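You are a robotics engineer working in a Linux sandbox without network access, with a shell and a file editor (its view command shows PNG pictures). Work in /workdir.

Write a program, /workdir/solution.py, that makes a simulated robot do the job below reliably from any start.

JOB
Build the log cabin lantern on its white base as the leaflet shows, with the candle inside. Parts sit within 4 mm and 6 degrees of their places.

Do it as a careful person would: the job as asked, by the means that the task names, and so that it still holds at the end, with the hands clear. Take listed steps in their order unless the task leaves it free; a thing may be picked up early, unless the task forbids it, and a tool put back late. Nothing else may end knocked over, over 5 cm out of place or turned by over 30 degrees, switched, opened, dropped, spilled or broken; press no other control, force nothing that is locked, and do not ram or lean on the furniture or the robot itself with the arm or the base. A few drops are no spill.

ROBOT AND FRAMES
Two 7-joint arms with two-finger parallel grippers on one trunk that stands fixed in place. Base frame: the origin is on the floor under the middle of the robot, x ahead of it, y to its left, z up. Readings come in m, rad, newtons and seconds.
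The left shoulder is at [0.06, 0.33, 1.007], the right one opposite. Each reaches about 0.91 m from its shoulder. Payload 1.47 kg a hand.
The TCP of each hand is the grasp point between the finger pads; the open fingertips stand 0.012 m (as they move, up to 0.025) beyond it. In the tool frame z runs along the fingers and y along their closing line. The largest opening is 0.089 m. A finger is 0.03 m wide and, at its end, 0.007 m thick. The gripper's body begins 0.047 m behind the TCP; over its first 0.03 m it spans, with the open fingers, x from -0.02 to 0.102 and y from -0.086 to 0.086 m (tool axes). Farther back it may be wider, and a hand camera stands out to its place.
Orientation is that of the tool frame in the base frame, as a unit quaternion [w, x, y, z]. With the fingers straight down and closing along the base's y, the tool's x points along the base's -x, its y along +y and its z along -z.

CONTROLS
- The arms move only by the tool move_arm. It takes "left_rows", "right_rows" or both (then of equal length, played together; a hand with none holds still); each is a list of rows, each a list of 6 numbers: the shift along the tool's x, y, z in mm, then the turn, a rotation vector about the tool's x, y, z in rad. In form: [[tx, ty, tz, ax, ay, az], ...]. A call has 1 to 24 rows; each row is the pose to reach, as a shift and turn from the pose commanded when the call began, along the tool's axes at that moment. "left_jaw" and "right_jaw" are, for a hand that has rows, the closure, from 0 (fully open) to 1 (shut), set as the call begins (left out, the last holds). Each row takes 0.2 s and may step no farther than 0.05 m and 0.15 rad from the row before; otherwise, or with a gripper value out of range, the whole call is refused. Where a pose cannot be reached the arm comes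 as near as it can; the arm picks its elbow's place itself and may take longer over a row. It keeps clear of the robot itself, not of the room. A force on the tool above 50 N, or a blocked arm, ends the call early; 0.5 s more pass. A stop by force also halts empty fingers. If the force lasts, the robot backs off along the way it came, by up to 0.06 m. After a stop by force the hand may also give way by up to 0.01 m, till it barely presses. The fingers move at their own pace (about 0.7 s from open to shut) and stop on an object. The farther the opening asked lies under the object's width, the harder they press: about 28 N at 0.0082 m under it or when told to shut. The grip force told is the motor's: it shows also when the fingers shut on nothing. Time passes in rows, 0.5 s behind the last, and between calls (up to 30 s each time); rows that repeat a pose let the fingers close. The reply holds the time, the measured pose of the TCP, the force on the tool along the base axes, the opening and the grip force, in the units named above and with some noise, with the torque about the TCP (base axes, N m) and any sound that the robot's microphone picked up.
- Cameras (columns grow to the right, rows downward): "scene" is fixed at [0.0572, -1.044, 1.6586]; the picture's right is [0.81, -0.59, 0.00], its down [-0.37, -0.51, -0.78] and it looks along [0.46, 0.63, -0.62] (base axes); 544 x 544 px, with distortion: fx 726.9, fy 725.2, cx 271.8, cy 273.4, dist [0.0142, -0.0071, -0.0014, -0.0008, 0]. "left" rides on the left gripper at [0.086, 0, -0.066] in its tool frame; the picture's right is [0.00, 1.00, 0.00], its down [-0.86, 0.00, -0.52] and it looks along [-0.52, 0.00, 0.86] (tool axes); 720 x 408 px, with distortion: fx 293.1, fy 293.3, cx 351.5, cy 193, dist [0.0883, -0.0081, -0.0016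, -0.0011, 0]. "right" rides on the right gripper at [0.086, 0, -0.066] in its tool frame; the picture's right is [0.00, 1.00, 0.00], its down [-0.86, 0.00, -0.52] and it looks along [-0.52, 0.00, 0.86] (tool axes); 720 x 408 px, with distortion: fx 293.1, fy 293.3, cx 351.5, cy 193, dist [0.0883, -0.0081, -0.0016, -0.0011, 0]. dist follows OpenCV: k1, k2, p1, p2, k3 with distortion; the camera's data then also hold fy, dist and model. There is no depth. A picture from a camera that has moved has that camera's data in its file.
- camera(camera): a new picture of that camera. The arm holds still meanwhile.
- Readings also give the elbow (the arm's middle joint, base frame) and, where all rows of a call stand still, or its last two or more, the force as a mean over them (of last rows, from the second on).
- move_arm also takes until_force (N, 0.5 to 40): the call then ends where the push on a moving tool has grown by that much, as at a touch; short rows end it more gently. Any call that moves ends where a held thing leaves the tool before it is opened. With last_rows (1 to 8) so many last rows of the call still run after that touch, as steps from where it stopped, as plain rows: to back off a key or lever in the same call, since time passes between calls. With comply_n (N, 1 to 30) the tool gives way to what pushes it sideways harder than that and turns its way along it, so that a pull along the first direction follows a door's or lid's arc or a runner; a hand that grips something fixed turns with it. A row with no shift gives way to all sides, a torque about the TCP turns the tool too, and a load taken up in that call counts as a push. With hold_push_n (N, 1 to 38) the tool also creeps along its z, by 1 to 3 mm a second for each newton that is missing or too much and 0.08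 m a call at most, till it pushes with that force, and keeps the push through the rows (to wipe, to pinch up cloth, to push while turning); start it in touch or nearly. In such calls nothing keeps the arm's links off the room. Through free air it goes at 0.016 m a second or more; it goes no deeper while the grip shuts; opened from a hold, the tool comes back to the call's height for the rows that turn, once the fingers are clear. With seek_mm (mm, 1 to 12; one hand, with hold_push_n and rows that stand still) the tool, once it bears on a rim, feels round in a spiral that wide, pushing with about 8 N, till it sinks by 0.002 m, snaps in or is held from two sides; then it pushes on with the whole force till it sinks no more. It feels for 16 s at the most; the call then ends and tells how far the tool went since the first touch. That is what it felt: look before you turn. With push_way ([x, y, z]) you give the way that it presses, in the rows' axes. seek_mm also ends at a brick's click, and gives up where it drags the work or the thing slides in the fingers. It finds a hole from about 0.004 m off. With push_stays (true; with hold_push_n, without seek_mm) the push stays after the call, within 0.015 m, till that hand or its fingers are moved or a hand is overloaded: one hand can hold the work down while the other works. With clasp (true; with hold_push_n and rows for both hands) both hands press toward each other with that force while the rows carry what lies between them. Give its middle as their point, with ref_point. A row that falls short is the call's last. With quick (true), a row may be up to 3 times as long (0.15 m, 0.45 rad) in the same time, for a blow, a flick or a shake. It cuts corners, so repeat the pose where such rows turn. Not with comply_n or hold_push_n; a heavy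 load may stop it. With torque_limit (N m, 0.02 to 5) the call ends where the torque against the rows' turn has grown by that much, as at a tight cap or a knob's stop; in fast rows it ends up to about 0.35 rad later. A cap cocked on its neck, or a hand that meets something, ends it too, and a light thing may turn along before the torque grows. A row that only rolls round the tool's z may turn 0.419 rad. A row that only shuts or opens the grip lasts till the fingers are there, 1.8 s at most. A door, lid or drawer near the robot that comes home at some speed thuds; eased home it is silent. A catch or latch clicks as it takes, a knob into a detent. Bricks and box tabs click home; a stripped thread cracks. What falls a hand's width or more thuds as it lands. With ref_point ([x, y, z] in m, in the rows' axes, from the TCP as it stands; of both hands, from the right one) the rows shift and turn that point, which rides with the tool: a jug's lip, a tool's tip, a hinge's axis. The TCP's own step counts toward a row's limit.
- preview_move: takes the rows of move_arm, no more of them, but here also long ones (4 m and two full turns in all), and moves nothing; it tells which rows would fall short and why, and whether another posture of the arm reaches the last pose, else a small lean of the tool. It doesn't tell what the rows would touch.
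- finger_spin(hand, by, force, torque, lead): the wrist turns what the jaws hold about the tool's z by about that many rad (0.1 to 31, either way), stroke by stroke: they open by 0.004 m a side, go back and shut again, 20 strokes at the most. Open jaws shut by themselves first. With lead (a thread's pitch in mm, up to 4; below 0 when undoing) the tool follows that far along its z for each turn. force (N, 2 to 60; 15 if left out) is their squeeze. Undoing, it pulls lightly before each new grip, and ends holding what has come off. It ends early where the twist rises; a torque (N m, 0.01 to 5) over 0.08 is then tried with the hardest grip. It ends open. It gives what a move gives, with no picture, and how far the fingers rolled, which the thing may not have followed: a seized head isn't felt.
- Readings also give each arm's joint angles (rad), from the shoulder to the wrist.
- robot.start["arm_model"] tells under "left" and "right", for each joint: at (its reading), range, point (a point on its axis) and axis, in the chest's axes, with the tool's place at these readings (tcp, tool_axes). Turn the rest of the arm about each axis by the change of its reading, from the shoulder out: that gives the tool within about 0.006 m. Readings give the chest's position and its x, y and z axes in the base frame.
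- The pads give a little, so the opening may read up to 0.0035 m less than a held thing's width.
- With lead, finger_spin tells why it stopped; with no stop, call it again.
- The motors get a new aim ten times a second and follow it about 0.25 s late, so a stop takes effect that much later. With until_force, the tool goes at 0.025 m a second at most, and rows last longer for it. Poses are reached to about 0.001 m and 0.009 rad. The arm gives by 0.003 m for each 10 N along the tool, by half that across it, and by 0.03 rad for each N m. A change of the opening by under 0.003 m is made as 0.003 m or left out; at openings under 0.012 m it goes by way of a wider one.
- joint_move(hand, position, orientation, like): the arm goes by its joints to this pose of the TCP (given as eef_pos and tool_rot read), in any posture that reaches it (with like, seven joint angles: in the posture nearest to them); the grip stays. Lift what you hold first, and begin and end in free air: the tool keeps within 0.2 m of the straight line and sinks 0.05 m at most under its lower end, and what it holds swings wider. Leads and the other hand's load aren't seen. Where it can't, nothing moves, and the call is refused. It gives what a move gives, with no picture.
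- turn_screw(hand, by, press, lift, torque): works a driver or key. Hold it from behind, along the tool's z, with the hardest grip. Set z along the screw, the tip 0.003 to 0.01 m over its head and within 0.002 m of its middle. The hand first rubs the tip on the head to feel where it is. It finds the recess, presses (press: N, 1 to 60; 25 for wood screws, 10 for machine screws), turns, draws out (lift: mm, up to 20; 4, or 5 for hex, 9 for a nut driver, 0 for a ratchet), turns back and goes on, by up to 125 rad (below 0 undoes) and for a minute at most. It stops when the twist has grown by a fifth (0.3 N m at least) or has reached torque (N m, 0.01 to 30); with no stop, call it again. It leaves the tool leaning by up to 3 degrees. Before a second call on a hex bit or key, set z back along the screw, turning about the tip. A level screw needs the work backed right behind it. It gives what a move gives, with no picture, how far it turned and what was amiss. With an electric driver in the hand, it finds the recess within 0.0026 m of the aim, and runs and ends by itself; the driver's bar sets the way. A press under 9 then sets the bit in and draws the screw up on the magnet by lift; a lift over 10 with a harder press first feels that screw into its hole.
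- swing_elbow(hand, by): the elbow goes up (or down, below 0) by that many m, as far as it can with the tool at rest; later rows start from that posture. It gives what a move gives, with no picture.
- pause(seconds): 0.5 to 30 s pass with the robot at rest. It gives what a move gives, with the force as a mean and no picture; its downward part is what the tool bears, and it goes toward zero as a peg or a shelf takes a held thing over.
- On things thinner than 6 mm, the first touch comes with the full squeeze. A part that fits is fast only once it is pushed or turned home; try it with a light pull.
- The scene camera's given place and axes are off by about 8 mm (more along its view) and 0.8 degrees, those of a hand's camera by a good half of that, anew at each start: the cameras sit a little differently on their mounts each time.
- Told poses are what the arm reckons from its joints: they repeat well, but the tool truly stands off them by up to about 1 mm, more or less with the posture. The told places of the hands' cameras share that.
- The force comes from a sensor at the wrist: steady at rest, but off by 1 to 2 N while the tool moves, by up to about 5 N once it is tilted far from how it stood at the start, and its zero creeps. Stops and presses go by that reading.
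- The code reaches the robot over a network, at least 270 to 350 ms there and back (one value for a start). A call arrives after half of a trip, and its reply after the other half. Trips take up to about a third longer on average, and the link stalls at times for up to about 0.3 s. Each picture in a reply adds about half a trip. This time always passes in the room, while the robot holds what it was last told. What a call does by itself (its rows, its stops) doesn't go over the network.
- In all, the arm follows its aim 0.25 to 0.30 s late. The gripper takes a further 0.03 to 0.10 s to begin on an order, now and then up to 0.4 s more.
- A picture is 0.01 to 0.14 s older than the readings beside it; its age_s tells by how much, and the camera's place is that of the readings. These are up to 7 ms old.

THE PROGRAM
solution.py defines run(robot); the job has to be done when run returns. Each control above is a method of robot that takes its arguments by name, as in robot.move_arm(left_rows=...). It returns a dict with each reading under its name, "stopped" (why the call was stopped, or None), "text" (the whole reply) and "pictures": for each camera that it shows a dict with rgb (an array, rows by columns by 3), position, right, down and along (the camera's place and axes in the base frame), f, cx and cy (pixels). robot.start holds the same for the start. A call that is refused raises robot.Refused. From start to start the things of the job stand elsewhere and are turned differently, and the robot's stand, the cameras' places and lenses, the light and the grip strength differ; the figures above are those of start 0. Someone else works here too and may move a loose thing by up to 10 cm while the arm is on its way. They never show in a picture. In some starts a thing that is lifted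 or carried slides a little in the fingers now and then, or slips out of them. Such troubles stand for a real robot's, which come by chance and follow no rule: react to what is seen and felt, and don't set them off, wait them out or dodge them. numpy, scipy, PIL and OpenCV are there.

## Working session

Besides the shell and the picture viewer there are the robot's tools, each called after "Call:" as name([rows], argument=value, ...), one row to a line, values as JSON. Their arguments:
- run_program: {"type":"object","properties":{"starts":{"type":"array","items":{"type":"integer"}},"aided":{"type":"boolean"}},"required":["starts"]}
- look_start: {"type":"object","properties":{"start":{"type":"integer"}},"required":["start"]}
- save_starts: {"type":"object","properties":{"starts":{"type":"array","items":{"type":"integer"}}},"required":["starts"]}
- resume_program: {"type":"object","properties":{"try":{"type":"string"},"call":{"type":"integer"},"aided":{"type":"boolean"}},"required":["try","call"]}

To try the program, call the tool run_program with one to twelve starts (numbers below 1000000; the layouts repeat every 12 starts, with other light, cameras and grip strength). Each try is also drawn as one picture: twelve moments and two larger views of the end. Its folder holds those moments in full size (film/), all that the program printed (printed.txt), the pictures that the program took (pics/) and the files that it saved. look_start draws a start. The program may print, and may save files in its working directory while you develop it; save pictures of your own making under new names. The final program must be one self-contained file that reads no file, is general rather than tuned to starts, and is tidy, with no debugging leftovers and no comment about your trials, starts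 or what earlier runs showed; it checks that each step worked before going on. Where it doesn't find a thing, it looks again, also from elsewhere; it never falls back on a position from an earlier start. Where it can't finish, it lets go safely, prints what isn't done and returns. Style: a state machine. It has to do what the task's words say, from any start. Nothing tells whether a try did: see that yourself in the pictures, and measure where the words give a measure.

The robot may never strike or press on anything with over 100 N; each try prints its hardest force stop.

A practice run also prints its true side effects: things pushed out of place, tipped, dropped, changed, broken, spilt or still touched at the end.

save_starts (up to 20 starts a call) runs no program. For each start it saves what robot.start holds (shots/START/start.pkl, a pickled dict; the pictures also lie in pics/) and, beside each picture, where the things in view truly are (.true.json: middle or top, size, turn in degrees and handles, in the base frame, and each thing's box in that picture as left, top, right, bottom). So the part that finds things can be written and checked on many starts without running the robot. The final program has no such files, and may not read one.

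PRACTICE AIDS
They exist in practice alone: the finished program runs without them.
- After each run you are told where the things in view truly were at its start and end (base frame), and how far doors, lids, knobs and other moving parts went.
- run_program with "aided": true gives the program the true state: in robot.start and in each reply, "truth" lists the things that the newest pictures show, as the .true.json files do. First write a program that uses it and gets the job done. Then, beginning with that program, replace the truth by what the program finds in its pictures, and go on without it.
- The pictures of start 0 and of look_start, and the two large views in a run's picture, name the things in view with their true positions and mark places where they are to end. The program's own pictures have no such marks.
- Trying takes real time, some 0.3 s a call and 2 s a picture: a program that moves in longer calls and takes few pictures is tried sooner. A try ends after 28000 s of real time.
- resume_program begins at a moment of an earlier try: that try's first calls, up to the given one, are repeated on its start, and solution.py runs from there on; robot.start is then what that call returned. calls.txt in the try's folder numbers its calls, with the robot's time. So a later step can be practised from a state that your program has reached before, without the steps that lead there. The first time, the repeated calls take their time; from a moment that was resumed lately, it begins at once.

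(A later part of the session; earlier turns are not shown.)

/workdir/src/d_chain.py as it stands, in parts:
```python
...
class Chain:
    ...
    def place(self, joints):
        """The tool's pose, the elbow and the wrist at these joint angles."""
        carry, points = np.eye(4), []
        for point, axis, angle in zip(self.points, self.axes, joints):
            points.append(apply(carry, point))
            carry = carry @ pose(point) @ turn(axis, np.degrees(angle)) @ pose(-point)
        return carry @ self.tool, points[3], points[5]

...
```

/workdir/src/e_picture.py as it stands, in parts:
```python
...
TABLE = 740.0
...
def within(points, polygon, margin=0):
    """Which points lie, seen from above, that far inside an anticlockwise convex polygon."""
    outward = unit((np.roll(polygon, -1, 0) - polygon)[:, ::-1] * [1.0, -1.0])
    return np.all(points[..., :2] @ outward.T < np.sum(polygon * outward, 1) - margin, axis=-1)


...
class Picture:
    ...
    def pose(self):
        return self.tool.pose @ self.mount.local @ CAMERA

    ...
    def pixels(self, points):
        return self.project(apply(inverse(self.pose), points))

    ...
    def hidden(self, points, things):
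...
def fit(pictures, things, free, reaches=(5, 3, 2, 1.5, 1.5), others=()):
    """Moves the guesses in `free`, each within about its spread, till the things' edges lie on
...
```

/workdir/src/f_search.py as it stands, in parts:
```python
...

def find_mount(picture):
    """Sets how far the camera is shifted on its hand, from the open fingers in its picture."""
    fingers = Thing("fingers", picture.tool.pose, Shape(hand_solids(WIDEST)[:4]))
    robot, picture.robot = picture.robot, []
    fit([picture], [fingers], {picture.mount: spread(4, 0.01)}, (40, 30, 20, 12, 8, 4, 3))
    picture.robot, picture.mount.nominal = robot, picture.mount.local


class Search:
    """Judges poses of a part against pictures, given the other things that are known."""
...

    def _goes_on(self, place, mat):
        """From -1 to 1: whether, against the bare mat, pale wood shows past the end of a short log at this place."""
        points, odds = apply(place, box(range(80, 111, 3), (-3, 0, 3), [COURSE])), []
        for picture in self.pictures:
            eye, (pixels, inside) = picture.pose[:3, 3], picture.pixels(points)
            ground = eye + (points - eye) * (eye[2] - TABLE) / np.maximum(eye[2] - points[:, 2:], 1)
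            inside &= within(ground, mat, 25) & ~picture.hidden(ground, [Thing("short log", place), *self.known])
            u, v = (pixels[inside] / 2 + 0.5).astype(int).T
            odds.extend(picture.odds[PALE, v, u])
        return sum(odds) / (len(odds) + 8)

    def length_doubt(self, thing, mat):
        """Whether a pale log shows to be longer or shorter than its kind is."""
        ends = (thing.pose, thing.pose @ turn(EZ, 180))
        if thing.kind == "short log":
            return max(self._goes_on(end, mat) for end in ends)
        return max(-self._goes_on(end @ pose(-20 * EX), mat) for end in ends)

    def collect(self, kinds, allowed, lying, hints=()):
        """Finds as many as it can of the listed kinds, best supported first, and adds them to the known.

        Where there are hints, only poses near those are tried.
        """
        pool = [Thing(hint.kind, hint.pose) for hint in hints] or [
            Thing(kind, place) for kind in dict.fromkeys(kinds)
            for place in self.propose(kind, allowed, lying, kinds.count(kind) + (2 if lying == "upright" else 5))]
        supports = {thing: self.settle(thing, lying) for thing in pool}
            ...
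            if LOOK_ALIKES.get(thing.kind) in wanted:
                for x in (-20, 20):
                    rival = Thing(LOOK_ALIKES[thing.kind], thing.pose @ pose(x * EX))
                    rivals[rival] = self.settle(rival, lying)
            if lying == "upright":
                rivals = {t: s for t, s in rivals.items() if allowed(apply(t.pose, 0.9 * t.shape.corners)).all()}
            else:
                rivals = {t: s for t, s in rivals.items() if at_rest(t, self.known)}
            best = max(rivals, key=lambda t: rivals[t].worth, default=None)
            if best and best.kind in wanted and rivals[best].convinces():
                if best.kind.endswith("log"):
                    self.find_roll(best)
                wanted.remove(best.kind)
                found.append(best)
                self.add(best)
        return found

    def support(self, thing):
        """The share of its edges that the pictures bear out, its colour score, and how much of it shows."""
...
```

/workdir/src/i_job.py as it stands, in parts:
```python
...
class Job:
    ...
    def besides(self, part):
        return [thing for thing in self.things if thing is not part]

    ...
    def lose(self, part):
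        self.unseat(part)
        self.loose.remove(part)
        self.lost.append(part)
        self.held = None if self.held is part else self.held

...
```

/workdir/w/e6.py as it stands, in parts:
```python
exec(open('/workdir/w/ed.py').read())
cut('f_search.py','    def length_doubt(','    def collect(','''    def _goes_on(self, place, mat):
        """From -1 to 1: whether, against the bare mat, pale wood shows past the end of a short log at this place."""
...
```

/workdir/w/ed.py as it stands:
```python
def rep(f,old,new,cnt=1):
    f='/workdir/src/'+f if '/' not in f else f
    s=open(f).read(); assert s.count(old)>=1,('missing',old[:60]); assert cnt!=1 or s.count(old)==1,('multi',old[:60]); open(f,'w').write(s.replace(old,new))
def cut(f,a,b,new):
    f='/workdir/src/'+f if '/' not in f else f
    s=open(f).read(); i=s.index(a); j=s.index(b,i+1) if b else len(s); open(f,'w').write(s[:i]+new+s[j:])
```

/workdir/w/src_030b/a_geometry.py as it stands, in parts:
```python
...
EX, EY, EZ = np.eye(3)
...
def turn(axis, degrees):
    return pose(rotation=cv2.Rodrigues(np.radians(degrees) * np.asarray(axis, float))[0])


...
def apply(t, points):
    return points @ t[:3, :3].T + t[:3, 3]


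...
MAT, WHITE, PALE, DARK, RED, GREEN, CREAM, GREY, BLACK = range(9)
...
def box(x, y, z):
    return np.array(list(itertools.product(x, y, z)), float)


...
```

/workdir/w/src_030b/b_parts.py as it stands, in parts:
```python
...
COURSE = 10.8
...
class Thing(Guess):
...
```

```bash
cd /workdir && cat w/t81.py && cat w/sv.py && cat w/t79.py w/t80.py && cat w/t41.py && cat w/ed.py
```

```text
exec(open('/workdir/w/sv.py').read())
if __name__=='__main__':
  for run in sys.argv[2:]:
    for seed in range(int(sys.argv[1])):
        Search.chance=np.random.default_rng(seed); t0=time.process_time()
        j,PP=survey_exact(run); j.survey()
        print(run,seed,[t.kind for t in j.lost],verdict(j,int(run.split('start')[1])),'%.0fs'%(time.process_time()-t0),flush=True)
exec(open('/workdir/w/h.py').read())
def survey_of(run):
    d=glob.glob('/workdir/runs/'+run)[0]; fs=pic_files(d)[:8]; k=int(d.split('start')[-1])%12
    r=R_(); r.start=pickle.load(open('/workdir/shots/%d/start.pkl'%k,'rb')); j=Job(r)
    M={a.name:a.mount for a in j.arms}; P=[load(f,M) for f in fs]
    for p in P: p.read_colours([])
    j.look_all_over=lambda arm,shift=0:[p for p in P if arm.name in p.name]
    return j,P
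def survey_exact(run):
    j,P=survey_of(run); S=snaps(glob.glob('/workdir/runs/'+run)[0])[:8]
    for p,s in zip(P,S): p.tool.carrier.local=s['told']
    return j,P
def verdict(j,k):
    out=[]
    for t in truth(k):
        if t.kind=='base': continue
        o=min(j.loose,key=lambda o:np.linalg.norm(t.pose[:2,3]-o.pose[:2,3])); e=np.linalg.norm(t.pose[:2,3]-o.pose[:2,3])
        if o.kind!=t.kind or e>4: out.append((t.kind,t.pose[:2,3].round(),o.kind,round(e)))
    return out
exec(open('/workdir/w/h.py').read())
R=[]
for d in sorted(sum([glob.glob('/workdir/runs/'+a+'*') for a in sys.argv[2:]],[])):
    if not os.path.exists(d+'/snaps.pkl') or d[-8:] in('start109','start113'): continue
    S=snaps(d); groups=[S[:8]]+[[s] for s in S[8:] if s['n']>30 and s['n']<330]
    j=job_at(d.split('/')[-1],int(sorted(glob.glob(d+'/state_*'))[0][-7:-4]))
    for g in groups:
        try: pics=[restore(d,s)[0] for s in g]
        except Exception as e: continue
        T=[Thing(a,b) for a,b in g[0]['things']]
        logs=[t for i,t in enumerate(T) if t.kind in LOOK_ALIKES and t.middle[2]<756 and i!=g[0]['held'] and any(p.pixels(t.middle[None])[1][0] for p in pics)]
        if not logs: continue
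        for p in pics: p.read_colours(T)
        for t in logs:
            se=Search(pics,[o for o in T if o is not t]); s=se.length_doubt(t,j.mat)
            wrong=[se.length_doubt(Thing(LOOK_ALIKES[t.kind],t.pose@pose(x*EX)),j.mat) for x in(-20,20)]
            R.append((d[14:],g[0]['n'],len(g),t.kind,t.middle,np.array([s]),0,wrong,np.linalg.norm(pics[0].pose[:3,3]-t.middle),se.support(t).edges))
pickle.dump(R,open(sys.argv[1],'wb'))
import pickle,numpy as np
np.set_printoptions(precision=2,suppress=True,legacy='1.25')
R=pickle.load(open('w/r1.pkl','rb'))+pickle.load(open('w/r2.pkl','rb'))
for name,sel in(('survey',[r for r in R if r[2]==8]),('close',[r for r in R if r[2]==1 and r[8]<190]),('far',[r for r in R if r[2]==1 and r[8]>=190])):
    for kind in('short log','pale log'):
        s=[r for r in sel if r[3]==kind]; t=np.array([r[5].max() for r in s]); w=np.array([r[7] for r in s]).ravel()
        print(name,kind,len(s),'true pct',np.percentile(t,[50,90,99,100]),'swapped pct',np.percentile(w,[0,1,10,50]))
for r in sorted(R,key=lambda r:-r[5].max())[:25]: print(*r[:7],round(r[8]),round(r[9],2))
exec(open('/workdir/w/h.py').read())
import ast
def cases():
    out=[]
    for d in sorted(glob.glob('/workdir/runs/02[2-9]_*')+glob.glob('/workdir/runs/03*')):
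        if not os.path.exists(d+'/log.txt'): continue
        L=open(d+'/log.txt').read().split('\n'); lost={}; g=0
        for l in L:
            b=l[8:].strip()
            if b.startswith('survey'): g=1
            if b.startswith('lose'):
                m=re.match(r'lose (.*?) \[(.*?)\]',b); lost[m[1]]=np.array(m[2].split(),float)
            if g and b.startswith(('gather piled [(','gather fallen [(')):
                m=re.search(r"\('(.*?)', array\(\[(.*?)\]",b); out.append((os.path.basename(d),int(l.split()[1]),m[1],np.array(m[2].split(','),float),lost[m[1]]))
    return out
def setup(run,n,kind,mid,lost):
    d='/workdir/runs/'+run; S=snaps(d); n=min((s['n'] for s in S),key=lambda k:abs(k-n)); i=max(k for k,s in enumerate(S) if s['n']==n); j=i
    while j>0 and S[j-1]['n']<S[j]['n'] and len(S[j-1]['things'])==len(S[i]['things']) and i-j<7 and np.allclose(S[j-1]['things'][0][1],S[i]['things'][0][1]): j-=1
    pics=[restore(d,s)[0] for s in S[j:i+1]]; T=restore(d,S[i])[1]
    T=[t for t in T if not(t.kind==kind and np.linalg.norm(t.middle-mid)<3)]
    for p in pics: p.read_colours(T)
    f=max(int(x[-7:-4]) for x in glob.glob(d+'/state_*') if int(x[-7:-4])<=n)
    job=job_at(run,f); job.base,job.leaflet=T[:2]; job.loose=T[2:]
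    for s in job.seats: s.part=None
    job.lost=[Thing(kind,pose(lost))]
    return job,pics
EXTRA=[('022_start0',316,'pale log',np.array([762,-14,816.]),(760.6,-12.3,859)),('022_start0',369,'pale log',np.array([762,-14,816.]),(760.6,-12.3,859)),
       ('022_start3',638,'chimney',np.array([745,33,888.]),(720,-2.6,957.9)),('022_start3',699,'chimney',np.array([745,33,888.]),(720,-2.6,957.9)),
 ('022_start2',46,'candle',np.array([724.5,-28.8,773.2]),(724.7,-23.8,801)),('022_start3',91,'dark log',np.array([663,-4.1,772.5]),(673,-3.2,812.8)),('022_start4',354,'ridge',np.array([635.6,-274.6,748.6]),(689.5,-303.9,830.6)),('022_start1',529,'gable',np.array([819.5,-274.9,761.4]),(803,-326,860))]
if __name__=='__main__':
    C=EXTRA+cases(); sel=[int(a) for a in sys.argv[1:]] or range(len(C))
    for k in sel:
        if k>=len(C): break
        run,n,kind,mid,lost=C[k]; job,pics=setup(*C[k]); t0=time.time(); stages=[]
        g=job.gather; job.gather=lambda *a,**kw:(stages.append(1),g(*a,**kw))
        job.gather_all(pics)
        t=job.loose[-1]
        print(k,run,n,kind,len(pics),'MISSED' if job.lost else 'off %.1f %s %s'%(np.linalg.norm(t.middle-mid),t.middle if np.linalg.norm(t.middle-mid)>3 else '',st(Search(pics,job.besides(t)).support(t))),'stages',len(stages),'%.0fs'%(time.time()-t0),flush=True)
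def rep(f,old,new,cnt=1):
    f='/workdir/src/'+f if '/' not in f else f
    s=open(f).read(); assert s.count(old)>=1,('missing',old[:60]); assert cnt!=1 or s.count(old)==1,('multi',old[:60]); open(f,'w').write(s.replace(old,new))
def cut(f,a,b,new):
    f='/workdir/src/'+f if '/' not in f else f
    s=open(f).read(); i=s.index(a); j=s.index(b,i+1) if b else len(s); open(f,'w').write(s[:i]+new+s[j:])
```

```bash
cd /workdir && sed -n 1,360p src/i_job.py
```

```text
# --------------------------------------------------------------------------------------
# The job: a state machine. Each state does its step, checks it and gives the next state
# --------------------------------------------------------------------------------------

HOVER = 17  # how high over its seat a part is lined up
BASE_LIMIT = 750  # up to this x of the base, the arms reach all the seats
FLAT = spread((1.5, 1.5, 0.15), (0.1, 0.1, 1.5))
FREE = spread(1.0, (3, 1, 1))
SEATED = spread((0.5, 0.5, 0.2), (0.4, 0.15, 0.3))
SLIDE = spread((3, 0.2, 3), (0.7, 5, 0.5))


class Stuck(Exception):
    """The job cannot go on."""


def sits(part, place, slack=1.0):
    """Whether a part is at a place, whichever way round it lies."""
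    twin = nearest_twin(part.kind, place, part.pose)
    points = part.shape.middle + 0.75 * (part.shape.corners - part.shape.middle)
    off = apply(part.pose, points) - apply(twin, points)
    highest = 2.9 if part.kind in ("board", *ROUND) else 2.2
    return np.linalg.norm(off, axis=1).max() < 3.2 * slack and np.abs(off[:, 2]).max() < highest * slack


def lies_flat(part):
    return part.pose[2, 2] > 0.9995 and part.pose[2, 3] < TABLE + 1


def footprint(thing, x, y):
    return apply(thing.pose, box(x, y, [0]))[[0, 2, 3, 1], :2]


class Job:
    def __init__(self, robot):
        self.robot = robot
        self.arms = [Arm(robot, "left"), Arm(robot, "right")]
        self.steps = leaflet_steps()
        self.seats = [seat for step in self.steps for seat in step]
        self.base, self.mat, self.leaflet = None, None, None
        self.loose, self.lost = [], []
        self.seat, self.plan, self.held, self.watchers, self.final = None, None, None, [], False
        self.tries, self.failed, self.inspected, self.jolted = Counter(), [], [], False

    def run(self):
        state = self.survey
        try:
            while state:
                state = state()
        except (Stuck, self.robot.Refused) as trouble:
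            print("Stopped:", trouble)
            self.let_go()
        missing = [seat.kind for seat in self.seats if seat.part is None]
        print("Not in place: " + ", ".join(missing) if missing else "The lantern is built.")

    # What is known ---------------------------------------------------------------------

    @property
    def seated(self):
        return [seat.part for seat in self.seats if seat.part]

    @property
    def things(self):
        return [thing for thing in (self.base, self.leaflet, *self.seated, *self.loose) if thing]

    def besides(self, part):
        return [thing for thing in self.things if thing is not part]

    def other(self, arm):
        return self.arms[arm is self.arms[0]]

    def place_of(self, seat):
        """The seat's pose, shifted and turned as the parts that bear it are."""
        place, points, shifts = self.base.pose @ seat.local, [], []
        for under in (under for under in seat.on if under.part):
            meant = nearest_twin(under.kind, self.base.pose @ under.local, under.part.pose)
            points.append(apply(inverse(place), under.part.middle) * EX)
            moved = apply(under.part.pose @ inverse(meant), apply(place, points[-1]))
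            shifts.append(apply(inverse(place), moved) - points[-1])
        if not points:
            return place
        share = 0.5 if seat.kind.endswith("log") else 1.0
        yaw = (shifts[0][1] - shifts[-1][1]) / (points[0][0] - points[-1][0]) if len(points) > 1 else 0
        return place @ from_twist(share * np.r_[np.mean(shifts, axis=0)[:2], 0, 0, 0, yaw])

    def on_mat(self, points):
        result = within(points, self.mat)
        if self.leaflet:
            result &= ~within(points, footprint(self.leaflet, (12, 400), (-215, 215)))
        return result

    def bears(self, seat):
        return any(other.part and seat in other.on for other in self.seats)

    def unsafe_to_build(self):
        """Whether the planned part should wait till the cabin, which has been shifted, is inspected."""
        return self.jolted and self.final and self.tries[self.seat] < 3

    def seat_part(self, seat, part):
        self.loose.remove(part)
        seat.part = part
        part.ride(self.base)
        part.anchor()

    def unseat(self, part):
        part.ride(None)
        for seat in self.seats:
            if seat.part is part:
                seat.part = None
                self.loose.append(part)
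        self.inspected = [other for other in self.inspected if other is not part]

    def lose(self, part):
        self.unseat(part)
        self.loose.remove(part)
        self.lost.append(part)
        self.held = None if self.held is part else self.held

    # Moving and looking ------------------------------------------------------------------

    def travel(self, arm, joints):
        """Takes the arm to a posture by a free way. Gives whether it got there."""
        load = self.held if self.held and self.held.carrier is arm.grip else None
        room, ends = Room(self.besides(load) + [self.other(arm).body()]), (arm.joints, joints)
        wide, narrow = Router(room, arm, load, 18), Router(room, arm, load, 10)
        for stop in wide.route(*ends) or narrow.route(*ends) or narrow.roundabout(*ends) or []:
            if any(arm.swing(posture) for posture in arm.chain.legs(arm.joints, stop)):
                return False
        distance, angle = apart(arm.tool.pose, arm.chain.place(joints)[0])
        return distance < 12 and angle < 8

    def park(self, arm):
        if apart(arm.tool.pose, arm.park)[0] > 20:
            for _ in range(3):
                if self.travel(arm, arm.chain.posture(arm.park, arm.joints, 0.1)[0]):
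                    return
                arm.go(shifted(arm.tool.pose, (-10, 0, 40)), 4, until_force=10)
            raise Stuck(f"the {arm.name} arm cannot get out of the way")

    def look_from(self, arm, views):
        """Pictures from those of the views (eye, target, yaw) that the arm can get to."""
        self.park(self.other(arm))
        pictures = []
        for view in views:
            joints = arm.chain.posture(arm.view(*view), arm.joints, 0.1)[0]
            if joints is not None and self.travel(arm, joints):
                if arm.opening < WIDEST - 10 and Room(self.things).gap(arm.tool.pose, hand_solids(WIDEST)) > 15:
                    arm.set_opening(WIDEST)
                pictures.append(arm.look(self.other(arm)))
                pictures[-1].read_colours(self.things)
        return pictures

    def look_all_over(self, arm, shift=0):
        side, y = arm.side, 35 * (arm.side - 1) + shift
        return self.look_from(arm, [((520, 300 * side + y, 1060), (570, 300 * side + y, TABLE), 0),
                                    ((700, 430 * side + y, 1020), (720, 300 * side + y, TABLE), -70 * side),
                                    ((660, 390 * side + y, 1060), (750, 380 * side + y, TABLE), 0),
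                                    ((640, 130 * side + y, 1020), (730, 80 * side + y, TABLE), -20 * side)])

    def look_round(self, point):
        """Pictures of a point from above and from the sides."""
        point, pictures = np.r_[point[:2], min(point[2], TABLE + 60)], []
        x, y = np.clip(point[0] - 70, 480, 690), point[1]
        for arm in sorted(self.arms, key=lambda arm: np.linalg.norm(arm.tool.pose[:3, 3] - point)):
            if y * arm.side > -220:
                pictures += self.look_from(arm, [((x, y + 40 * arm.side, 1070), point, 0),
                                                 ((x + 40, y + 170 * arm.side, 1030), point, -65 * arm.side),
                                                 ((x - 130, y + 90 * arm.side, 1000), point, -22 * arm.side)])
        return pictures

    def look_at_cabin(self, arm):
        """Pictures of the cabin from the front and from the arm's side."""
        middle = apply(self.base.pose @ CABIN, 70 * EZ)
        return self.look_from(arm, [(middle + (-215, 10 * arm.side, 130), middle, 0),
                                    (middle + (-120, 190 * arm.side, 140), middle, -58 * arm.side)])

    def sharpen(self, pictures, reaches=(5, 3, 2, 1.5), doubtful=()):
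        """Fits the hands' poses and all known things to the pictures."""
        free = {picture.tool: spread(1.0, 0.12) for picture in pictures}
        free[self.base] = spread((1, 1, 0.1), (0.03, 0.03, 0.3))
        free.update({part: FREE if part in doubtful else SEATED for part in self.seated})
        for part in self.loose:
            free[part] = FLAT if lies_flat(part) else FREE
        if self.held:
            arm = next(arm for arm in self.arms if arm.grip is self.held.carrier)
            free.update({self.held: spread(0.2, (1, 0.1, 0.1)), arm.grip: SLIDE, arm.tool: spread(1.0, 0.12)})
        fit(pictures, self.besides(self.leaflet), free, reaches, self.things)

    def check_base(self, pictures):
        """Where the base has been shifted, follows it with all that is built on it."""
        base, built, was = self.base, [self.base, *self.seated], self.base.pose
        judge = Search(pictures, self.besides(base))
        support = judge.support(base)
        if support.edges > 0.45 or support.seen < 0.12:
            return
        places = np.array([was @ pose((x, y, 0)) @ turn(EZ, yaw) for x, y, yaw in
                           box(range(-100, 101, 20), range(-100, 101, 20), range(-24, 25, 8))])
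        search = Search(pictures, [thing for thing in self.things if thing not in built])
        scores = 3 * search.colour_score(base.shape, places, 500)[0]
        scores += sum(search.colour_score(part.shape, places @ part.local, 60)[0] for part in self.seated) / len(built)
        results = [(max(support.edges + 0.25, 0.6), was)]
        for place in [was, *places[np.argsort(-scores)[:6]]]:
            base.put(place)
            fit(pictures, built, {base: spread((12, 12, 0.1), (0.02, 0.02, 6))}, (20, 14, 9, 6, 4, 3, 2), search.known)
            results.append((judge.support(base).edges, base.pose))
        base.put(max(results, key=lambda result: result[0])[1])

    def check_neighbours(self, pictures):
        """Counts as lost the loose parts that should show in the pictures and do not."""
        things = self.things
        middles = np.array([thing.middle for thing in things])
        odds, areas = sum(picture.agreement(things) * (np.linalg.norm(middles - picture.pose[:3, 3], axis=1) < 550)
                          for picture in pictures)
        for thing, total, area in zip(things, odds, areas):
            if thing in self.loose and thing is not self.held and area > 120 and total < -0.1 * area:
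                if Search(pictures, self.besides(thing)).support(thing).absent:
                    self.lose(thing)

    def check_cabin(self, pictures):
        """From the top down, takes back as loose or lost what does not sit right."""
        for seat in reversed(self.seats):
            if seat.part and not self.bears(seat):
                part, known = seat.part, seat.part in self.inspected
                support = self.trace(pictures, part, spread(2, 2), gain=0.25 if known else 0.1)
                if support.absent and not (known and (support.colour > -0.1 or support.edges > 0.4)):
                    self.lose(part)
                elif not sits(part, self.place_of(seat), 1.15 if known else 1):
                    self.unseat(part)
        for part in self.seated:
            part.anchor()

    def take_in(self, pictures, reaches=(5, 3, 2, 1.5), doubtful=()):
        if not pictures:
            raise Stuck("the camera cannot be brought to where it has to look")
        self.sharpen(pictures, reaches, doubtful)
        was = self.base.pose
        self.check_base(pictures)
        distance, angle = apart(was, self.base.pose)
        if distance > 0.5 or angle > 0.5:
            self.sharpen(pictures, reaches, doubtful)
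        if self.seated and (distance > 5 or angle > 3):
            self.inspected, self.jolted = [], True

    def trace(self, pictures, part, sizes, pivot=None, gain=0.04):
        """Gives a part's support. Where that is poor, the part is first sought near by: some times
        these sizes of twist about the pivot away."""
        search = Search(pictures, self.besides(part))
        support, place = search.support(part), part.pose
        for scale in (1, 2.5, 5):
            if support.edges > 0.6 or support.seen < 0.15:
                break
            trial = Thing(part.kind, place)
            search.align(trial, scale * sizes, pivot)
            fit(pictures, [trial], {trial: spread(0.5, 0.7)}, (3, 2, 1.5), search.known)
            if search.support(trial).worth > support.worth + gain + 0.02 * scale:
                part.put(trial.pose)
                part.nominal = None
                self.sharpen(pictures, (3, 2, 1.5))
                support = search.support(part)
        return support

    def observe(self, arms, part):
        """Takes a picture with each of the arms, fits everything to them, and gives the support of one part."""
        sizes, pivot = spread((3, 3, 0), (0, 0, 2)) if lies_flat(part) else spread(1.6, 1.8), None
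        if part is self.held:
            sizes, pivot = spread((3, 0.1, 3), (1, 4, 0.3)), inverse(part.local)
        pictures = [arm.look(self.other(arm)) for arm in arms]
        for picture in pictures:
            picture.read_colours(self.things)
        self.take_in(pictures)
        support = self.trace(pictures, part, sizes, pivot, 0.02)
        self.check_neighbours(pictures)
        return support

    def observe_held(self):
        """Sees whether the part has slid in the fingers.

        Its own hand's camera judges its distance poorly, so from that alone a slight change is not believed.
        """
        arm, part = self.plan.arm, self.held
        grip, local = arm.grip.local, part.local
        support = self.observe(self.watchers, part)
        change = to_twist(arm.grip.local @ part.local @ inverse(grip @ local) @ grip)[:3] - grip[:3, 3]
        sight = unit(grip[:3, 3] - CAMERA[:3, 3])
        across, angle = np.linalg.norm(np.cross(change, sight)), apart(arm.grip.local @ part.local, grip @ local)[1]
        if self.watchers == [arm] and across < 1.2 and abs(change @ sight) < 2.5 and angle < 2:
            arm.grip.local, part.local = grip, local
        return support

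    def post_watchers(self, place):
        """A hand does not see a board that it holds by the faces, nor the ridge's notches.
        For those, the other hand comes to watch the place."""
        plan, helper, target, views = self.plan, self.other(self.plan.arm), place[:3, 3], []
        if plan.part.kind == "board" and abs(plan.hold[2, 1]) > 0.9:
            views = [((-back, aside, 230), 0, yaw) for back, aside, yaw in box((90, 130), (110, 160), (40, 70, 0))]
        elif plan.part.kind == "ridge" and self.held and self.final:
            views = [((-210, aside, up), 25, aside / 4) for up in (95, 130) for aside in (20, 80, 140)]
        self.watchers = [plan.arm]
        for (x, y, z), below, yaw in views:
            view = helper.view(target + (x, y * helper.side, z), target - below * EZ, -yaw * helper.side)
            joints, strain = helper.chain.posture(view, helper.joints, 0.1)
            if strain < 4 and self.travel(helper, joints):
                self.watchers = [plan.arm, helper] if below else [helper]
                break

    # States -----------------------------------------------------------------------------

    def survey(self):
        """Finds the cameras' true places, the mat, the base, the leaflet and the parts."""
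        for shift in (0, 50, -50):
            pictures = []
            for arm in self.arms:
                new = self.look_all_over(arm, shift)
                if new and not shift:
                    find_mount(new[len(new) // 2])
                pictures += new
            self.mat = find_mat(pictures)
            self.base = None if self.mat is None else find_base(pictures, self.mat)
            if self.base:
                break
        else:
            raise Stuck("the base was not found")
        mounts = {arm.mount: spread((0.1, 0.1, 0.5), 0.5) for arm in self.arms}
        fit(pictures, [self.base], {**mounts, self.base: spread((8, 8, 0.3), (0.05, 0.05, 3))}, (6, 5, 4, 3, 2))
        self.leaflet = find_leaflet(pictures, self.mat, [self.base])
        self.lost = [Thing(seat.kind, self.base.pose) for seat in self.seats]
        for _ in range(4):
            self.gather(pictures, "upright", self.on_mat)
            free = {arm.mount: spread((0.3, 0.3, 0.5), 0.5) for arm in self.arms}
            free.update({picture.tool: spread(0.7, 0.08) for picture in pictures})
            free.update({thing: FLAT for thing in self.besides(self.leaflet)})
            fit(pictures, self.besides(self.leaflet), free, (4, 3, 2, 1.5), self.things)
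            if not self.lost:
                break
        return self.choose

    def gather(self, pictures, lying, allowed, hints=()):
        """Finds lost parts in the pictures."""
        kinds = [part.kind for part in self.lost]
        for found in Search(pictures, self.things).collect(kinds, allowed, lying, hints):
            kin = [part for part in self.lost if part.kind == found.kind]
            self.lost.remove(min(kin, key=lambda part: np.linalg.norm(part.middle - found.middle)))
            found.put(nearest_twin(found.kind, found.pose, np.eye(4)))
            for part in list(self.loose):
                if Room([part]).gap(found.pose, found.shape.solids, 0, False) < -5:
                    self.lose(part)
            self.loose.append(found)

    def search(self):
        """Looks for the lost parts: round where they last were, then all over the table."""
        tours = [lambda: self.look_round(self.lost[0].middle)]
        tours += [lambda shift=shift: [p for arm in self.arms for p in self.look_all_over(arm, shift)]
                  for shift in (40, -40)]
        for tour in tours + tours[:1]:
            pictures = tour()
            if pictures:
                self.take_in(pictures)
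                self.gather_all(pictures)
```

```bash
cd /workdir && sed -n 360,700p src/i_job.py
```

```text
                self.gather_all(pictures)
                self.check_neighbours(pictures)
                self.check_cabin(pictures)
                self.gather_all(pictures)
            if not self.lost:
                return self.choose
        raise Stuck("not found: " + ", ".join(part.kind for part in self.lost))

    def gather_all(self, pictures):
        """Seeks the lost parts in all the ways that they can lie, most closely where they last were."""
        def near(points):
            spans = [np.linalg.norm((points - part.middle)[..., :2], axis=-1) for part in self.lost]
            return self.on_mat(points) & (np.min(spans, axis=0) < 140)

        for lying, allowed, hints in (("upright", self.on_mat, ()), ("piled", near, self.lost),
                                      ("fallen", self.on_mat, ()), ("piled", near, ()),
                                      ("piled", self.on_mat, ()), ("piled", near, self.lost)):
            if self.lost:
                self.gather(pictures, lying, allowed, hints)

    def choose(self):
        """Picks the next seat in the leaflet's order, a part for it and a way to get it there."""
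        if self.lost:
            return self.search
        step = next((step for step in self.steps if not all(seat.part for seat in step)), [])
        empty = [seat for seat in step if not seat.part]
        earlier = [seat.part for seat in self.seats if seat.part and seat not in step]
        if self.jolted or any(part not in self.inspected for part in earlier):
            return self.inspect
        if not empty:
            return self.finish
        if self.base.pose[0, 3] > BASE_LIMIT and self.tries[self.base] < 4:
            self.tries[self.base] += 1
            self.plan, self.final = self.planner(self.base).slid(BASE_LIMIT - 20), False
            return self.approach if self.plan else self.choose
        self.seat = max(empty, key=lambda seat: round(self.place_of(seat)[0, 3] / 30))
        self.tries[self.seat] += 1
        if self.tries[self.seat] > 16:
            raise Stuck(f"the {self.seat.kind} does not get to its seat")
        for seat, part in itertools.product([self.seat] if self.seat.kind == "board" else empty, self.loose):
            if part.kind == seat.kind and sits(part, self.place_of(seat)):
                self.seat_part(seat, part)
                return self.choose
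        strays = self.strays()
        parts = strays[-1:] or [part for part in self.loose if part.kind == self.seat.kind]
        self.plan, self.final = None, False
        if parts[0].kind == self.seat.kind and len(strays) < 2:
            self.plan_seating(parts, empty)
        self.plan = self.plan or self.plan_clearing(parts, strays)
        if self.plan is None:
            raise Stuck(f"no way was found to move a {parts[0].kind}")
        return self.approach

    def strays(self):
        """The loose parts that lie on the base, the cabin or one another, the highest last."""
        outline = footprint(self.base, (-145, 145), (-85, 85))
        found = [part for part in self.loose
                 if within(apply(part.pose, part.shape.cloud), outline, 5).any() or not at_rest(part, [])]
        return sorted(found, key=lambda part: part.middle[2])

    def planner(self, part, shun=None):
        return Planner(self.arms, part, self.besides(part), self.mat, self.failed, shun)

    def plan_seating(self, parts, empty):
        """Plans to take one of the parts to the seat: at once, or else by way of another place."""
        place, planners = self.place_of(self.seat), [self.planner(part) for part in parts]
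        spare = [self.place_of(seat) for seat in empty if seat is not self.seat and seat.kind == "board"]
        direct = cheapest(planner.direct(planner.part.pose, place) for planner in planners)
        self.final = direct is not None
        self.plan = direct or cheapest(planner.staged(place, spare) for planner in planners)

    def plan_clearing(self, parts, strays):
        """A transfer that makes one of the parts easier to take, or else takes away what is in their way."""
        movable = self.loose + [seat.part for seat in self.seats if strays and seat.part and not self.bears(seat)]
        gaps = {other: min(Room([other]).gap(part.pose, part.shape.solids, 110, False) for part in parts)
                for other in movable if other not in parts and not self.tries[other]}
        awkward = [part for part in parts if (part in strays or not lies_flat(part)) and self.tries[part] < 3]
        for part in awkward + sorted((other for other in gaps if gaps[other] < 100), key=gaps.get):
            planner = self.planner(part, None if part in parts else parts[0].middle)
            plan = planner.aside() or planner.handed() or planner.nearer()
            if plan:
                self.tries[part] += 1
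                self.unseat(part)
                return plan
        return None

    def reach(self, plan):
        """Brings the hand near the part, opened a little wider than that. Gives whether it got there."""
        arm, opening = plan.arm, min(plan.width + PLAY, WIDEST)
        if arm.opening > opening + 3:
            arm.set_opening(opening)
        if not self.travel(arm, plan.pick.empty_joints):
            self.failed.append(plan)
            return False
        if arm.opening < opening - 3:
            arm.set_opening(opening)
        return True

    def close_on(self, plan):
        """Takes the part. Gives whether, by the opening, that is between the fingers; if not, backs off."""
        arm, part, tool = plan.arm, plan.part, plan.part.pose @ plan.hold
        above = tool @ inverse(plan.pick.tool) @ plan.pick.empty
        stopped = arm.follow([above] + line_of(above, tool, 3.5), plan.width + PLAY, until_force=8)
        if not stopped and apart(arm.tool.pose, tool)[0] > 2:
            arm.go(tool, 1.5, until_force=8)
        if apart(arm.tool.pose, tool)[0] < 3:
            arm.set_opening(0)
            if abs(arm.opening + 0.4 - plan.width) < 2.5:
                miss = to_twist(inverse(arm.tool.pose) @ tool) * [1, 0, 1, 0, 1, 0]
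                arm.grip.local = pose((0, 0, fingertip(plan.width) - 8))
                part.put(arm.tool.pose @ from_twist(miss) @ inverse(plan.hold))
                part.ride(arm.grip)
                self.held = part
                return True
            arm.set_opening(plan.width + PLAY)
        arm.go(above, 10)
        self.failed.append(plan)
        return False

    def open_and_back_off(self):
        plan, arm, self.held = self.plan, self.plan.arm, None
        arm.set_opening(plan.width + PLAY)
        arm.go(shifted(arm.tool.pose, (plan.drop.empty - plan.drop.tool)[:3, 3]), 8)

    def approach(self):
        """Brings the hand near the part, and sees whether that still lies where it was."""
        plan, arm, part = self.plan, self.plan.arm, self.plan.part
        self.park(self.other(arm))
        if not self.reach(plan):
            self.park(arm)
            return self.choose
        planned = plan.pick.tool @ inverse(plan.hold)
        self.post_watchers(planned)
        support = self.observe(self.watchers, part)
        distance, angle = apart(planned, part.pose)
        moved = distance > 4 or angle > 5
        if part in self.loose and (support.absent or (moved and support.edges < 0.45)):
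            self.lose(part)
        if self.lost or moved or self.unsafe_to_build():
            return self.choose
        return self.slide if part is self.base else self.grasp

    def slide(self):
        """Draws the base, which stands too far away, nearer by the candle's ring, and sees where it has got to."""
        plan, arm, was = self.plan, self.plan.arm, self.base.pose
        if self.close_on(plan):
            start = arm.tool.pose
            arm.go(shifted(start, (plan.goal - was)[:3, 3]), 5, until_force=20)
            self.base.ride(None)
            self.base.put(shifted(was, (arm.tool.pose - start)[:3, 3] * [1, 1, 0]))
            self.open_and_back_off()
        self.inspected = []
        return self.inspect

    def grasp(self):
        self.park(self.other(self.plan.arm))
        if self.close_on(self.plan):
            return self.carry
        self.lose(self.plan.part)
        return self.search

    def holding(self):
        return self.plan.arm.opening > 2.5

    def carry(self):
        plan, arm = self.plan, self.plan.arm
        arm.go(shifted(arm.tool.pose, plan.pick.loaded[:3, 3] - plan.pick.tool[:3, 3]), 8)
        arrived = self.holding() and self.travel(arm, plan.drop.loaded_joints)
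        if not self.holding():
            return self.dropped
        if not arrived:
            return self.put_back
        self.post_watchers(plan.goal)
        return self.hand_over if plan.drop.aloft else self.line_up

    def hand_over(self):
        """The other hand takes the part out of the first one, by a hold with which it can be set upright."""
        first, part, giver, taker = self.plan, self.held, self.plan.arm, self.other(self.plan.arm)
        self.observe_held()
        for _ in range(4):
            second = first.planner.taken_over(taker, part.pose, giver.body()) if self.holding() else None
            if second and self.reach(second):
                planned = part.pose
                seen = not self.observe([taker], part).absent
                if seen and max(apart(planned, part.pose)) < 5 and self.close_on(second):
                    giver.set_opening(first.width + PLAY)
                    giver.go(giver.tool.pose @ inverse(first.drop.tool) @ first.drop.empty, 8)
                    self.plan = second
                    self.park(giver)
                    return self.carry
            giver.set_opening(0)
        return self.put_back if self.holding() else self.dropped

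    def dropped(self):
        self.lose(self.held)
        return self.search

    def goal(self):
        """The tool's pose at which the held part, as it lies in the fingers, is at its goal."""
        place = self.place_of(self.seat) if self.final else self.plan.goal
        in_hand = inverse(self.plan.arm.tool.pose) @ self.held.pose
        return nearest_twin(self.held.kind, place, self.held.pose) @ inverse(in_hand)

    def line_up(self):
        """Sees how the part lies in the fingers, and brings it right over its goal.
        One that has slid too far is put back."""
        arm = self.plan.arm
        for _ in range(5):
            if abs(arm.opening - self.plan.width) > 5 or self.observe_held().absent or self.unsafe_to_build():
                break
            over = shifted(self.goal(), HOVER * EZ)
            distance, angle = apart(arm.tool.pose, over)
            if np.linalg.norm((over - arm.tool.pose)[:2, 3]) > 35 or angle > 30:
                break
            if distance < 1.8 and angle < 0.8:
                return self.lower
            above = shifted(over, max(arm.tool.pose[2, 3] - over[2, 3], 0) * EZ)
            arm.follow(line_of(arm.tool.pose, above, 8) + line_of(above, over, 4), until_force=8)
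            if not self.holding():
                return self.dropped
        return self.put_back

    def descend(self, tool):
        """Lowers the held part toward the tool's pose till it bears. Gives how far above it that is."""
        arm = self.plan.arm
        top = shifted(tool, max(arm.tool.pose[2, 3] - tool[2, 3], 0) * EZ)
        arm.follow([top] + line_of(top, shifted(tool, (-3.5 if self.final else -8) * EZ), 1.5), until_force=5)
        return arm.tool.pose[2, 3] - tool[2, 3]

    def rub(self, tool, way, size):
        """Slides the held part to and fro under a light push, so that it drops in where it had caught."""
        arm = self.plan.arm
        pressed = shifted(tool, (arm.tool.pose[2, 3] - tool[2, 3] - 1.3) * EZ)
        arm.follow([shifted(pressed, size * np.sin(angle) * way) for angle in np.linspace(0, 2 * np.pi, 13)])
        return self.descend(tool)

    def lower(self):
        """Lowers the part till it bears, and works it in where it has caught on a rim."""
        arm, part, tool = self.plan.arm, self.held, self.goal()
        height = self.descend(tool)
        along, across = part.pose[:3, :2].T
        for way, size in ((across, 1.8), (along, 2.0), (across, 2.8), (along, 2.8)):
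            if self.holding() and self.final and (height > 3.5 or (height > 1.6 and size <= 2)):
                height = self.rub(tool, way, size)
        caught = height > 3.5
        if self.final and part.kind == "ridge" and not caught and not self.seen_seated():
            self.rub(tool, along, 2.6)
            caught = not self.seen_seated()
        if not self.holding():
            return self.dropped
        if caught:
            arm.go(shifted(tool, LIFT * EZ), 6)
            self.tries[self.seat] += 1
            return self.line_up if self.tries[self.seat] % 4 else self.put_back
        return self.centre if self.final and part.kind not in ("board", *ROUND) else self.release

    def seen_seated(self):
        """Whether the held part shows in its seat; one that turns in the fingers can seem so by its height alone."""
        self.observe_held()
        return sits(self.held, self.place_of(self.seat), 0.85)

    def centre(self):
        """The joints of the cabin have play: draws the seated part, and the stack with it, to the middle of that."""
        arm, part = self.plan.arm, self.held
        off = (apply(self.base.pose @ self.seat.local, part.shape.middle) - part.middle) * [1, 1, 0]
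        if np.linalg.norm(off) > 1.1:
            arm.go(shifted(arm.tool.pose, off), 0.7, until_force=8)
        return self.release

    def put_back(self):
        """Sets the held part down: where it came from, or on the mat if it came from the other hand."""
        plan, arm = self.plan, self.plan.arm
        self.failed.append(plan)
        self.inspected = [part for part in self.inspected if all(part is not seat.part for seat in self.seat.on)]
        self.park(self.other(arm))
        if not plan.pick.aloft:
            plan.goal, plan.drop, self.final = plan.pick.tool @ inverse(plan.hold), plan.pick, False
        if not self.travel(arm, plan.drop.loaded_joints):
            if not self.holding():
                return self.dropped
            raise Stuck(f"the {self.held.kind} cannot be set down")
        self.post_watchers(plan.goal)
        self.observe_held()
        arm.go(shifted(self.goal(), -3 * EZ), 2, until_force=5)
        return self.release

    def release(self):
        """Lets go, backs off, and sees whether the part lies as it should."""
        plan, part = self.plan, self.held
        place = nearest_twin(part.kind, self.place_of(self.seat) if self.final else plan.goal, part.pose)
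        aside = apply(inverse(place), part.middle) - part.shape.middle
        part.ride(None)
        part.put(place @ pose(aside * [1, 1, 0]))
        self.open_and_back_off()
        if self.final:
            self.seat_part(self.seat, part)
        support = self.observe(self.watchers, part)
        part.nominal = part.local if self.final else None
        if part not in self.lost and (plan in self.failed or support.absent or not sits(part, place, 1.5)):
            self.lose(part)
        for other in list(self.loose):
            if other is not part and not at_rest(other, self.besides(other)):
                self.lose(other)
        return self.choose

    def inspect(self):
        """Looks at the cabin from two sides, and sees whether its parts sit right."""
        pictures = self.look_at_cabin(self.plan.arm if self.plan else self.arms[0]) or self.look_round(self.base.middle)
        self.take_in(pictures, (7, 5, 4, 3, 2, 1.5), [part for part in self.seated if part not in self.inspected])
        self.check_cabin(pictures)
        self.inspected, self.jolted = self.seated, False
        return self.choose

    def finish(self):
        for arm in self.arms:
            self.park(arm)

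    def let_go(self):
        """Sets down what is held, and takes the hands away."""
        try:
            if self.held:
                arm = self.plan.arm
                arm.go(shifted(arm.tool.pose, (TABLE - self.held.middle[2]) * EZ), 3, until_force=5)
                arm.set_opening(self.plan.width + PLAY)
                self.held.ride(None)
                self.held = None
                arm.go(shifted(arm.tool.pose, LIFT * EZ), 8)
            self.finish()
        except (Stuck, self.robot.Refused) as trouble:
            print("The hands could not be parked:", trouble)


def run(robot):
    Job(robot).run()
```

```bash
cd /workdir && cp -r src w/src_038 && python3 - <<'E'
exec(open('w/ed.py').read())
cut('f_search.py','    def length_doubt(','    def collect(','''    def mistaken(self, thing, mat):
        """Whether a thing is a pale log that shows to be longer or shorter than its kind is."""
        ends = (thing.pose, thing.pose @ turn(EZ, 180))
        if thing.kind == "short log":
            return any(self._goes_on(end, mat) > 0.4 for end in ends)
        return thing.kind == "pale log" and any(self._goes_on(end @ pose(-20 * EX), mat) < -0.4 for end in ends)

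''')
rep('f_search.py','def collect(self, kinds, allowed, lying, hints=()):','def collect(self, kinds, mat, allowed, lying, hints=()):')
rep('f_search.py','''            best = max(rivals, key=lambda t: rivals[t].worth, default=None)
''','''            best = max((t for t in rivals if not self.mistaken(t, mat)), key=lambda t: rivals[t].worth, default=None)
''')
rep('i_job.py','.collect(kinds, allowed, lying, hints)','.collect(kinds, self.mat, allowed, lying, hints)')
rep('i_job.py','''            fit(pictures, self.besides(self.leaflet), free, (4, 3, 2, 1.5), self.things)
            if not self.lost:
''','''            fit(pictures, self.besides(self.leaflet), free, (4, 3, 2, 1.5), self.things)
            self.check_lengths(pictures)
            if not self.lost:
''')
rep('i_job.py','''                if Search(pictures, self.besides(thing)).support(thing).absent:
                    self.lose(thing)
''','''                if Search(pictures, self.besides(thing)).support(thing).absent:
                    self.lose(thing)
        self.check_lengths(pictures)

    def check_lengths(self, pictures):
        """Counts as lost the loose pale logs that are long and were taken for short, or the other way round."""
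        search = Search(pictures, self.things)
        for part in list(self.loose):
            if part is not self.held and search.mistaken(part, self.mat):
                self.lose(part)
''')
E
./mk.sh && cat w/h.py | head -40 && (OMP_NUM_THREADS=1 python3 w/t81.py 5 038_start109 > w/o1.txt 2>&1 & OMP_NUM_THREADS=1 python3 w/t81.py 5 038_start113 > w/o2.txt 2>&1; wait; cat w/o1.txt w/o2.txt)
```

```text
defined twice []
unused []
long [] lines 2424
exec(open('/workdir/w/show.py').read().split("if __name__")[0])
def case(run,ns):
    d=glob.glob('/workdir/runs/'+run+'*')[0]; S={}
    for s in snaps(d): S.setdefault(s['n'],s)
    pics=[]
    for n in ns:
        p,T=restore(d,S[n]); pics.append(p)
    for p in pics: p.read_colours(T)
    return pics,T
def st(s): return 'e%.2f c%.2f s%.2f'%(s.edges,s.colour,s.seen)
class R_:
    Refused=KeyError
def job_at(run,n):
    d=glob.glob('/workdir/runs/'+run+'*')[0]; k=int(d.split('start')[-1])%12
    r=R_(); r.start=pickle.load(open('/workdir/shots/%d/start.pkl'%k,'rb')); j=Job(r); s=pickle.load(open(d+'/state_%03d.pkl'%n,'rb'))
    j.base=Thing('base',s['base']); j.leaflet=Thing('leaflet',s['leaflet']); j.mat=s['mat']; j.loose=[Thing(*a) for a in s['loose']]; j.lost=[Thing(*a) for a in s['lost']]
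    for seat,l in zip(j.seats,s['seats']):
        if l is not None: seat.part=Thing(seat.kind,s['base']@l); seat.part.ride(j.base); seat.part.anchor()
    for a,m,q,t,o in zip(j.arms,s['mounts'],s['joints'],s['tools'],s['openings']): a.mount.local=m; a.joints=q; a._stand(t); a.opening=o
    j.inspected=j.seated
    return j
038_start109 0 [] [] 24s
038_start109 1 [] [] 23s
038_start109 2 [] [] 24s
038_start109 3 [] [] 26s
038_start109 4 [] [] 26s
038_start113 0 [] [] 26s
038_start113 1 [] [] 23s
038_start113 2 [] [] 26s
038_start113 3 [] [] 27s
038_start113 4 [] [] 24s
```

```bash
cd /workdir && python3 - <<'E'
exec(open('w/ed.py').read())
cut('f_search.py','    def _goes_on(','    def collect(','')
rep('f_search.py','''def find_mount(picture):''','''def goes_on(pictures, place, others, mat):
    """From -1 to 1: whether, against the bare mat, pale wood shows past the end of a short log at this place."""
    points, odds = apply(place, box(range(80, 111, 3), (-3, 0, 3), [COURSE])), []
    for picture in pictures:
        eye, (pixels, inside) = picture.pose[:3, 3], picture.pixels(points)
        ground = eye + (points - eye) * (eye[2] - TABLE) / np.maximum(eye[2] - points[:, 2:], 1)
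        inside &= within(ground, mat, 25) & ~picture.hidden(ground, [Thing("short log", place), *others])
        u, v = (pixels[inside] / 2 + 0.5).astype(int).T
        odds.extend(picture.odds[PALE, v, u])
    return sum(odds) / (len(odds) + 8)


def mistaken(pictures, thing, others, mat):
    """Whether a thing is a pale log that shows to be longer or shorter than its kind is."""
    ends = (thing.pose, thing.pose @ turn(EZ, 180))
    if thing.kind == "pale log":
        return any(goes_on(pictures, end @ pose(-20 * EX), others, mat) < -0.4 for end in ends)
    return thing.kind == "short log" and any(goes_on(pictures, end, others, mat) > 0.4 for end in ends)


def find_mount(picture):''')
rep('f_search.py','''            best = max((t for t in rivals if not self.mistaken(t, mat)), key=lambda t: rivals[t].worth, default=None)
''','''            rivals = {t: s for t, s in rivals.items() if not mistaken(self.pictures, t, self.known, mat)}
            best = max(rivals, key=lambda t: rivals[t].worth, default=None)
''')
rep('i_job.py','''        search = Search(pictures, self.things)
        for part in list(self.loose):
            if part is not self.held and search.mistaken(part, self.mat):
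''','''        for part in list(self.loose):
            if part is not self.held and mistaken(pictures, part, self.besides(part), self.mat):
''')
E
./mk.sh && ls runs | tail -30 | tr '\n' ' ' && (OMP_NUM_THREADS=1 python3 w/t81.py 2 038_start109 038_start103 038_start108 038_start110 037_start107 > w/o1.txt 2>&1 & OMP_NUM_THREADS=1 python3 w/t81.py 2 038_start113 038_start111 038_start112 036_start100 036_start101 > w/o2.txt 2>&1; wait; cat w/o1.txt w/o2.txt)
```

```text
defined twice []
unused []
long [] lines 2426
029_start12 029_start16 029_start17 029_start20 030_start100 030_start101 030_start102 030_start103 030_start104 030_start105 030_start106 030_start107 031_start103 032_start103 033_start103 035_start0 036_start103 036_start107 036_start108 036_start109 036_start110 036_start111 037_start107 038_start103 038_start108 038_start109 038_start110 038_start111 038_start112 038_start113 038_start109 0 [] [] 23s
038_start109 1 [] [] 23s
038_start103 0 [] [] 22s
038_start103 1 [] [] 21s
038_start108 0 [] [] 21s
038_start108 1 [] [] 21s
038_start110 0 [] [] 21s
038_start110 1 [] [] 20s
037_start107 0 [] [] 20s
037_start107 1 [] [] 21s
038_start113 0 [] [] 25s
038_start113 1 [] [] 23s
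038_start111 0 [] [] 23s
038_start111 1 [] [] 21s
038_start112 0 [] [] 21s
038_start112 1 [] [] 22s
Traceback (most recent call last):
  File "/workdir/w/t81.py", line 6, in <module>
    j,PP=survey_exact(run); j.survey()
         ~~~~~~~~~~~~^^^^^
  File "<string>", line 10, in survey_exact
  File "<string>", line 3, in survey_of
IndexError: list index out of range
```

```bash
cd /workdir && (OMP_NUM_THREADS=1 timeout 560 python3 w/t41.py $(seq 0 2 60) > w/o1.txt 2>&1 & OMP_NUM_THREADS=1 timeout 560 python3 w/t41.py $(seq 1 2 61) > w/o2.txt 2>&1; wait; cat w/o1.txt w/o2.txt)
```

```text
Traceback (most recent call last):
  File "/workdir/w/t41.py", line 31, in <module>
    C=EXTRA+cases(); sel=[int(a) for a in sys.argv[1:]] or range(len(C))
            ~~~~~^^
  File "/workdir/w/t41.py", line 14, in cases
    m=re.search(r"\('(.*?)', array\(\[(.*?)\]",b); out.append((os.path.basename(d),int(l.split()[1]),m[1],np.array(m[2].split(','),float),lost[m[1]]))
                                                                                                                                          ~~~~^^^^^^
KeyError: 'pale log'
Traceback (most recent call last):
  File "/workdir/w/t41.py", line 31, in <module>
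    C=EXTRA+cases(); sel=[int(a) for a in sys.argv[1:]] or range(len(C))
            ~~~~~^^
  File "/workdir/w/t41.py", line 14, in cases
    m=re.search(r"\('(.*?)', array\(\[(.*?)\]",b); out.append((os.path.basename(d),int(l.split()[1]),m[1],np.array(m[2].split(','),float),lost[m[1]]))
                                                                                                                                          ~~~~^^^^^^
KeyError: 'pale log'
```

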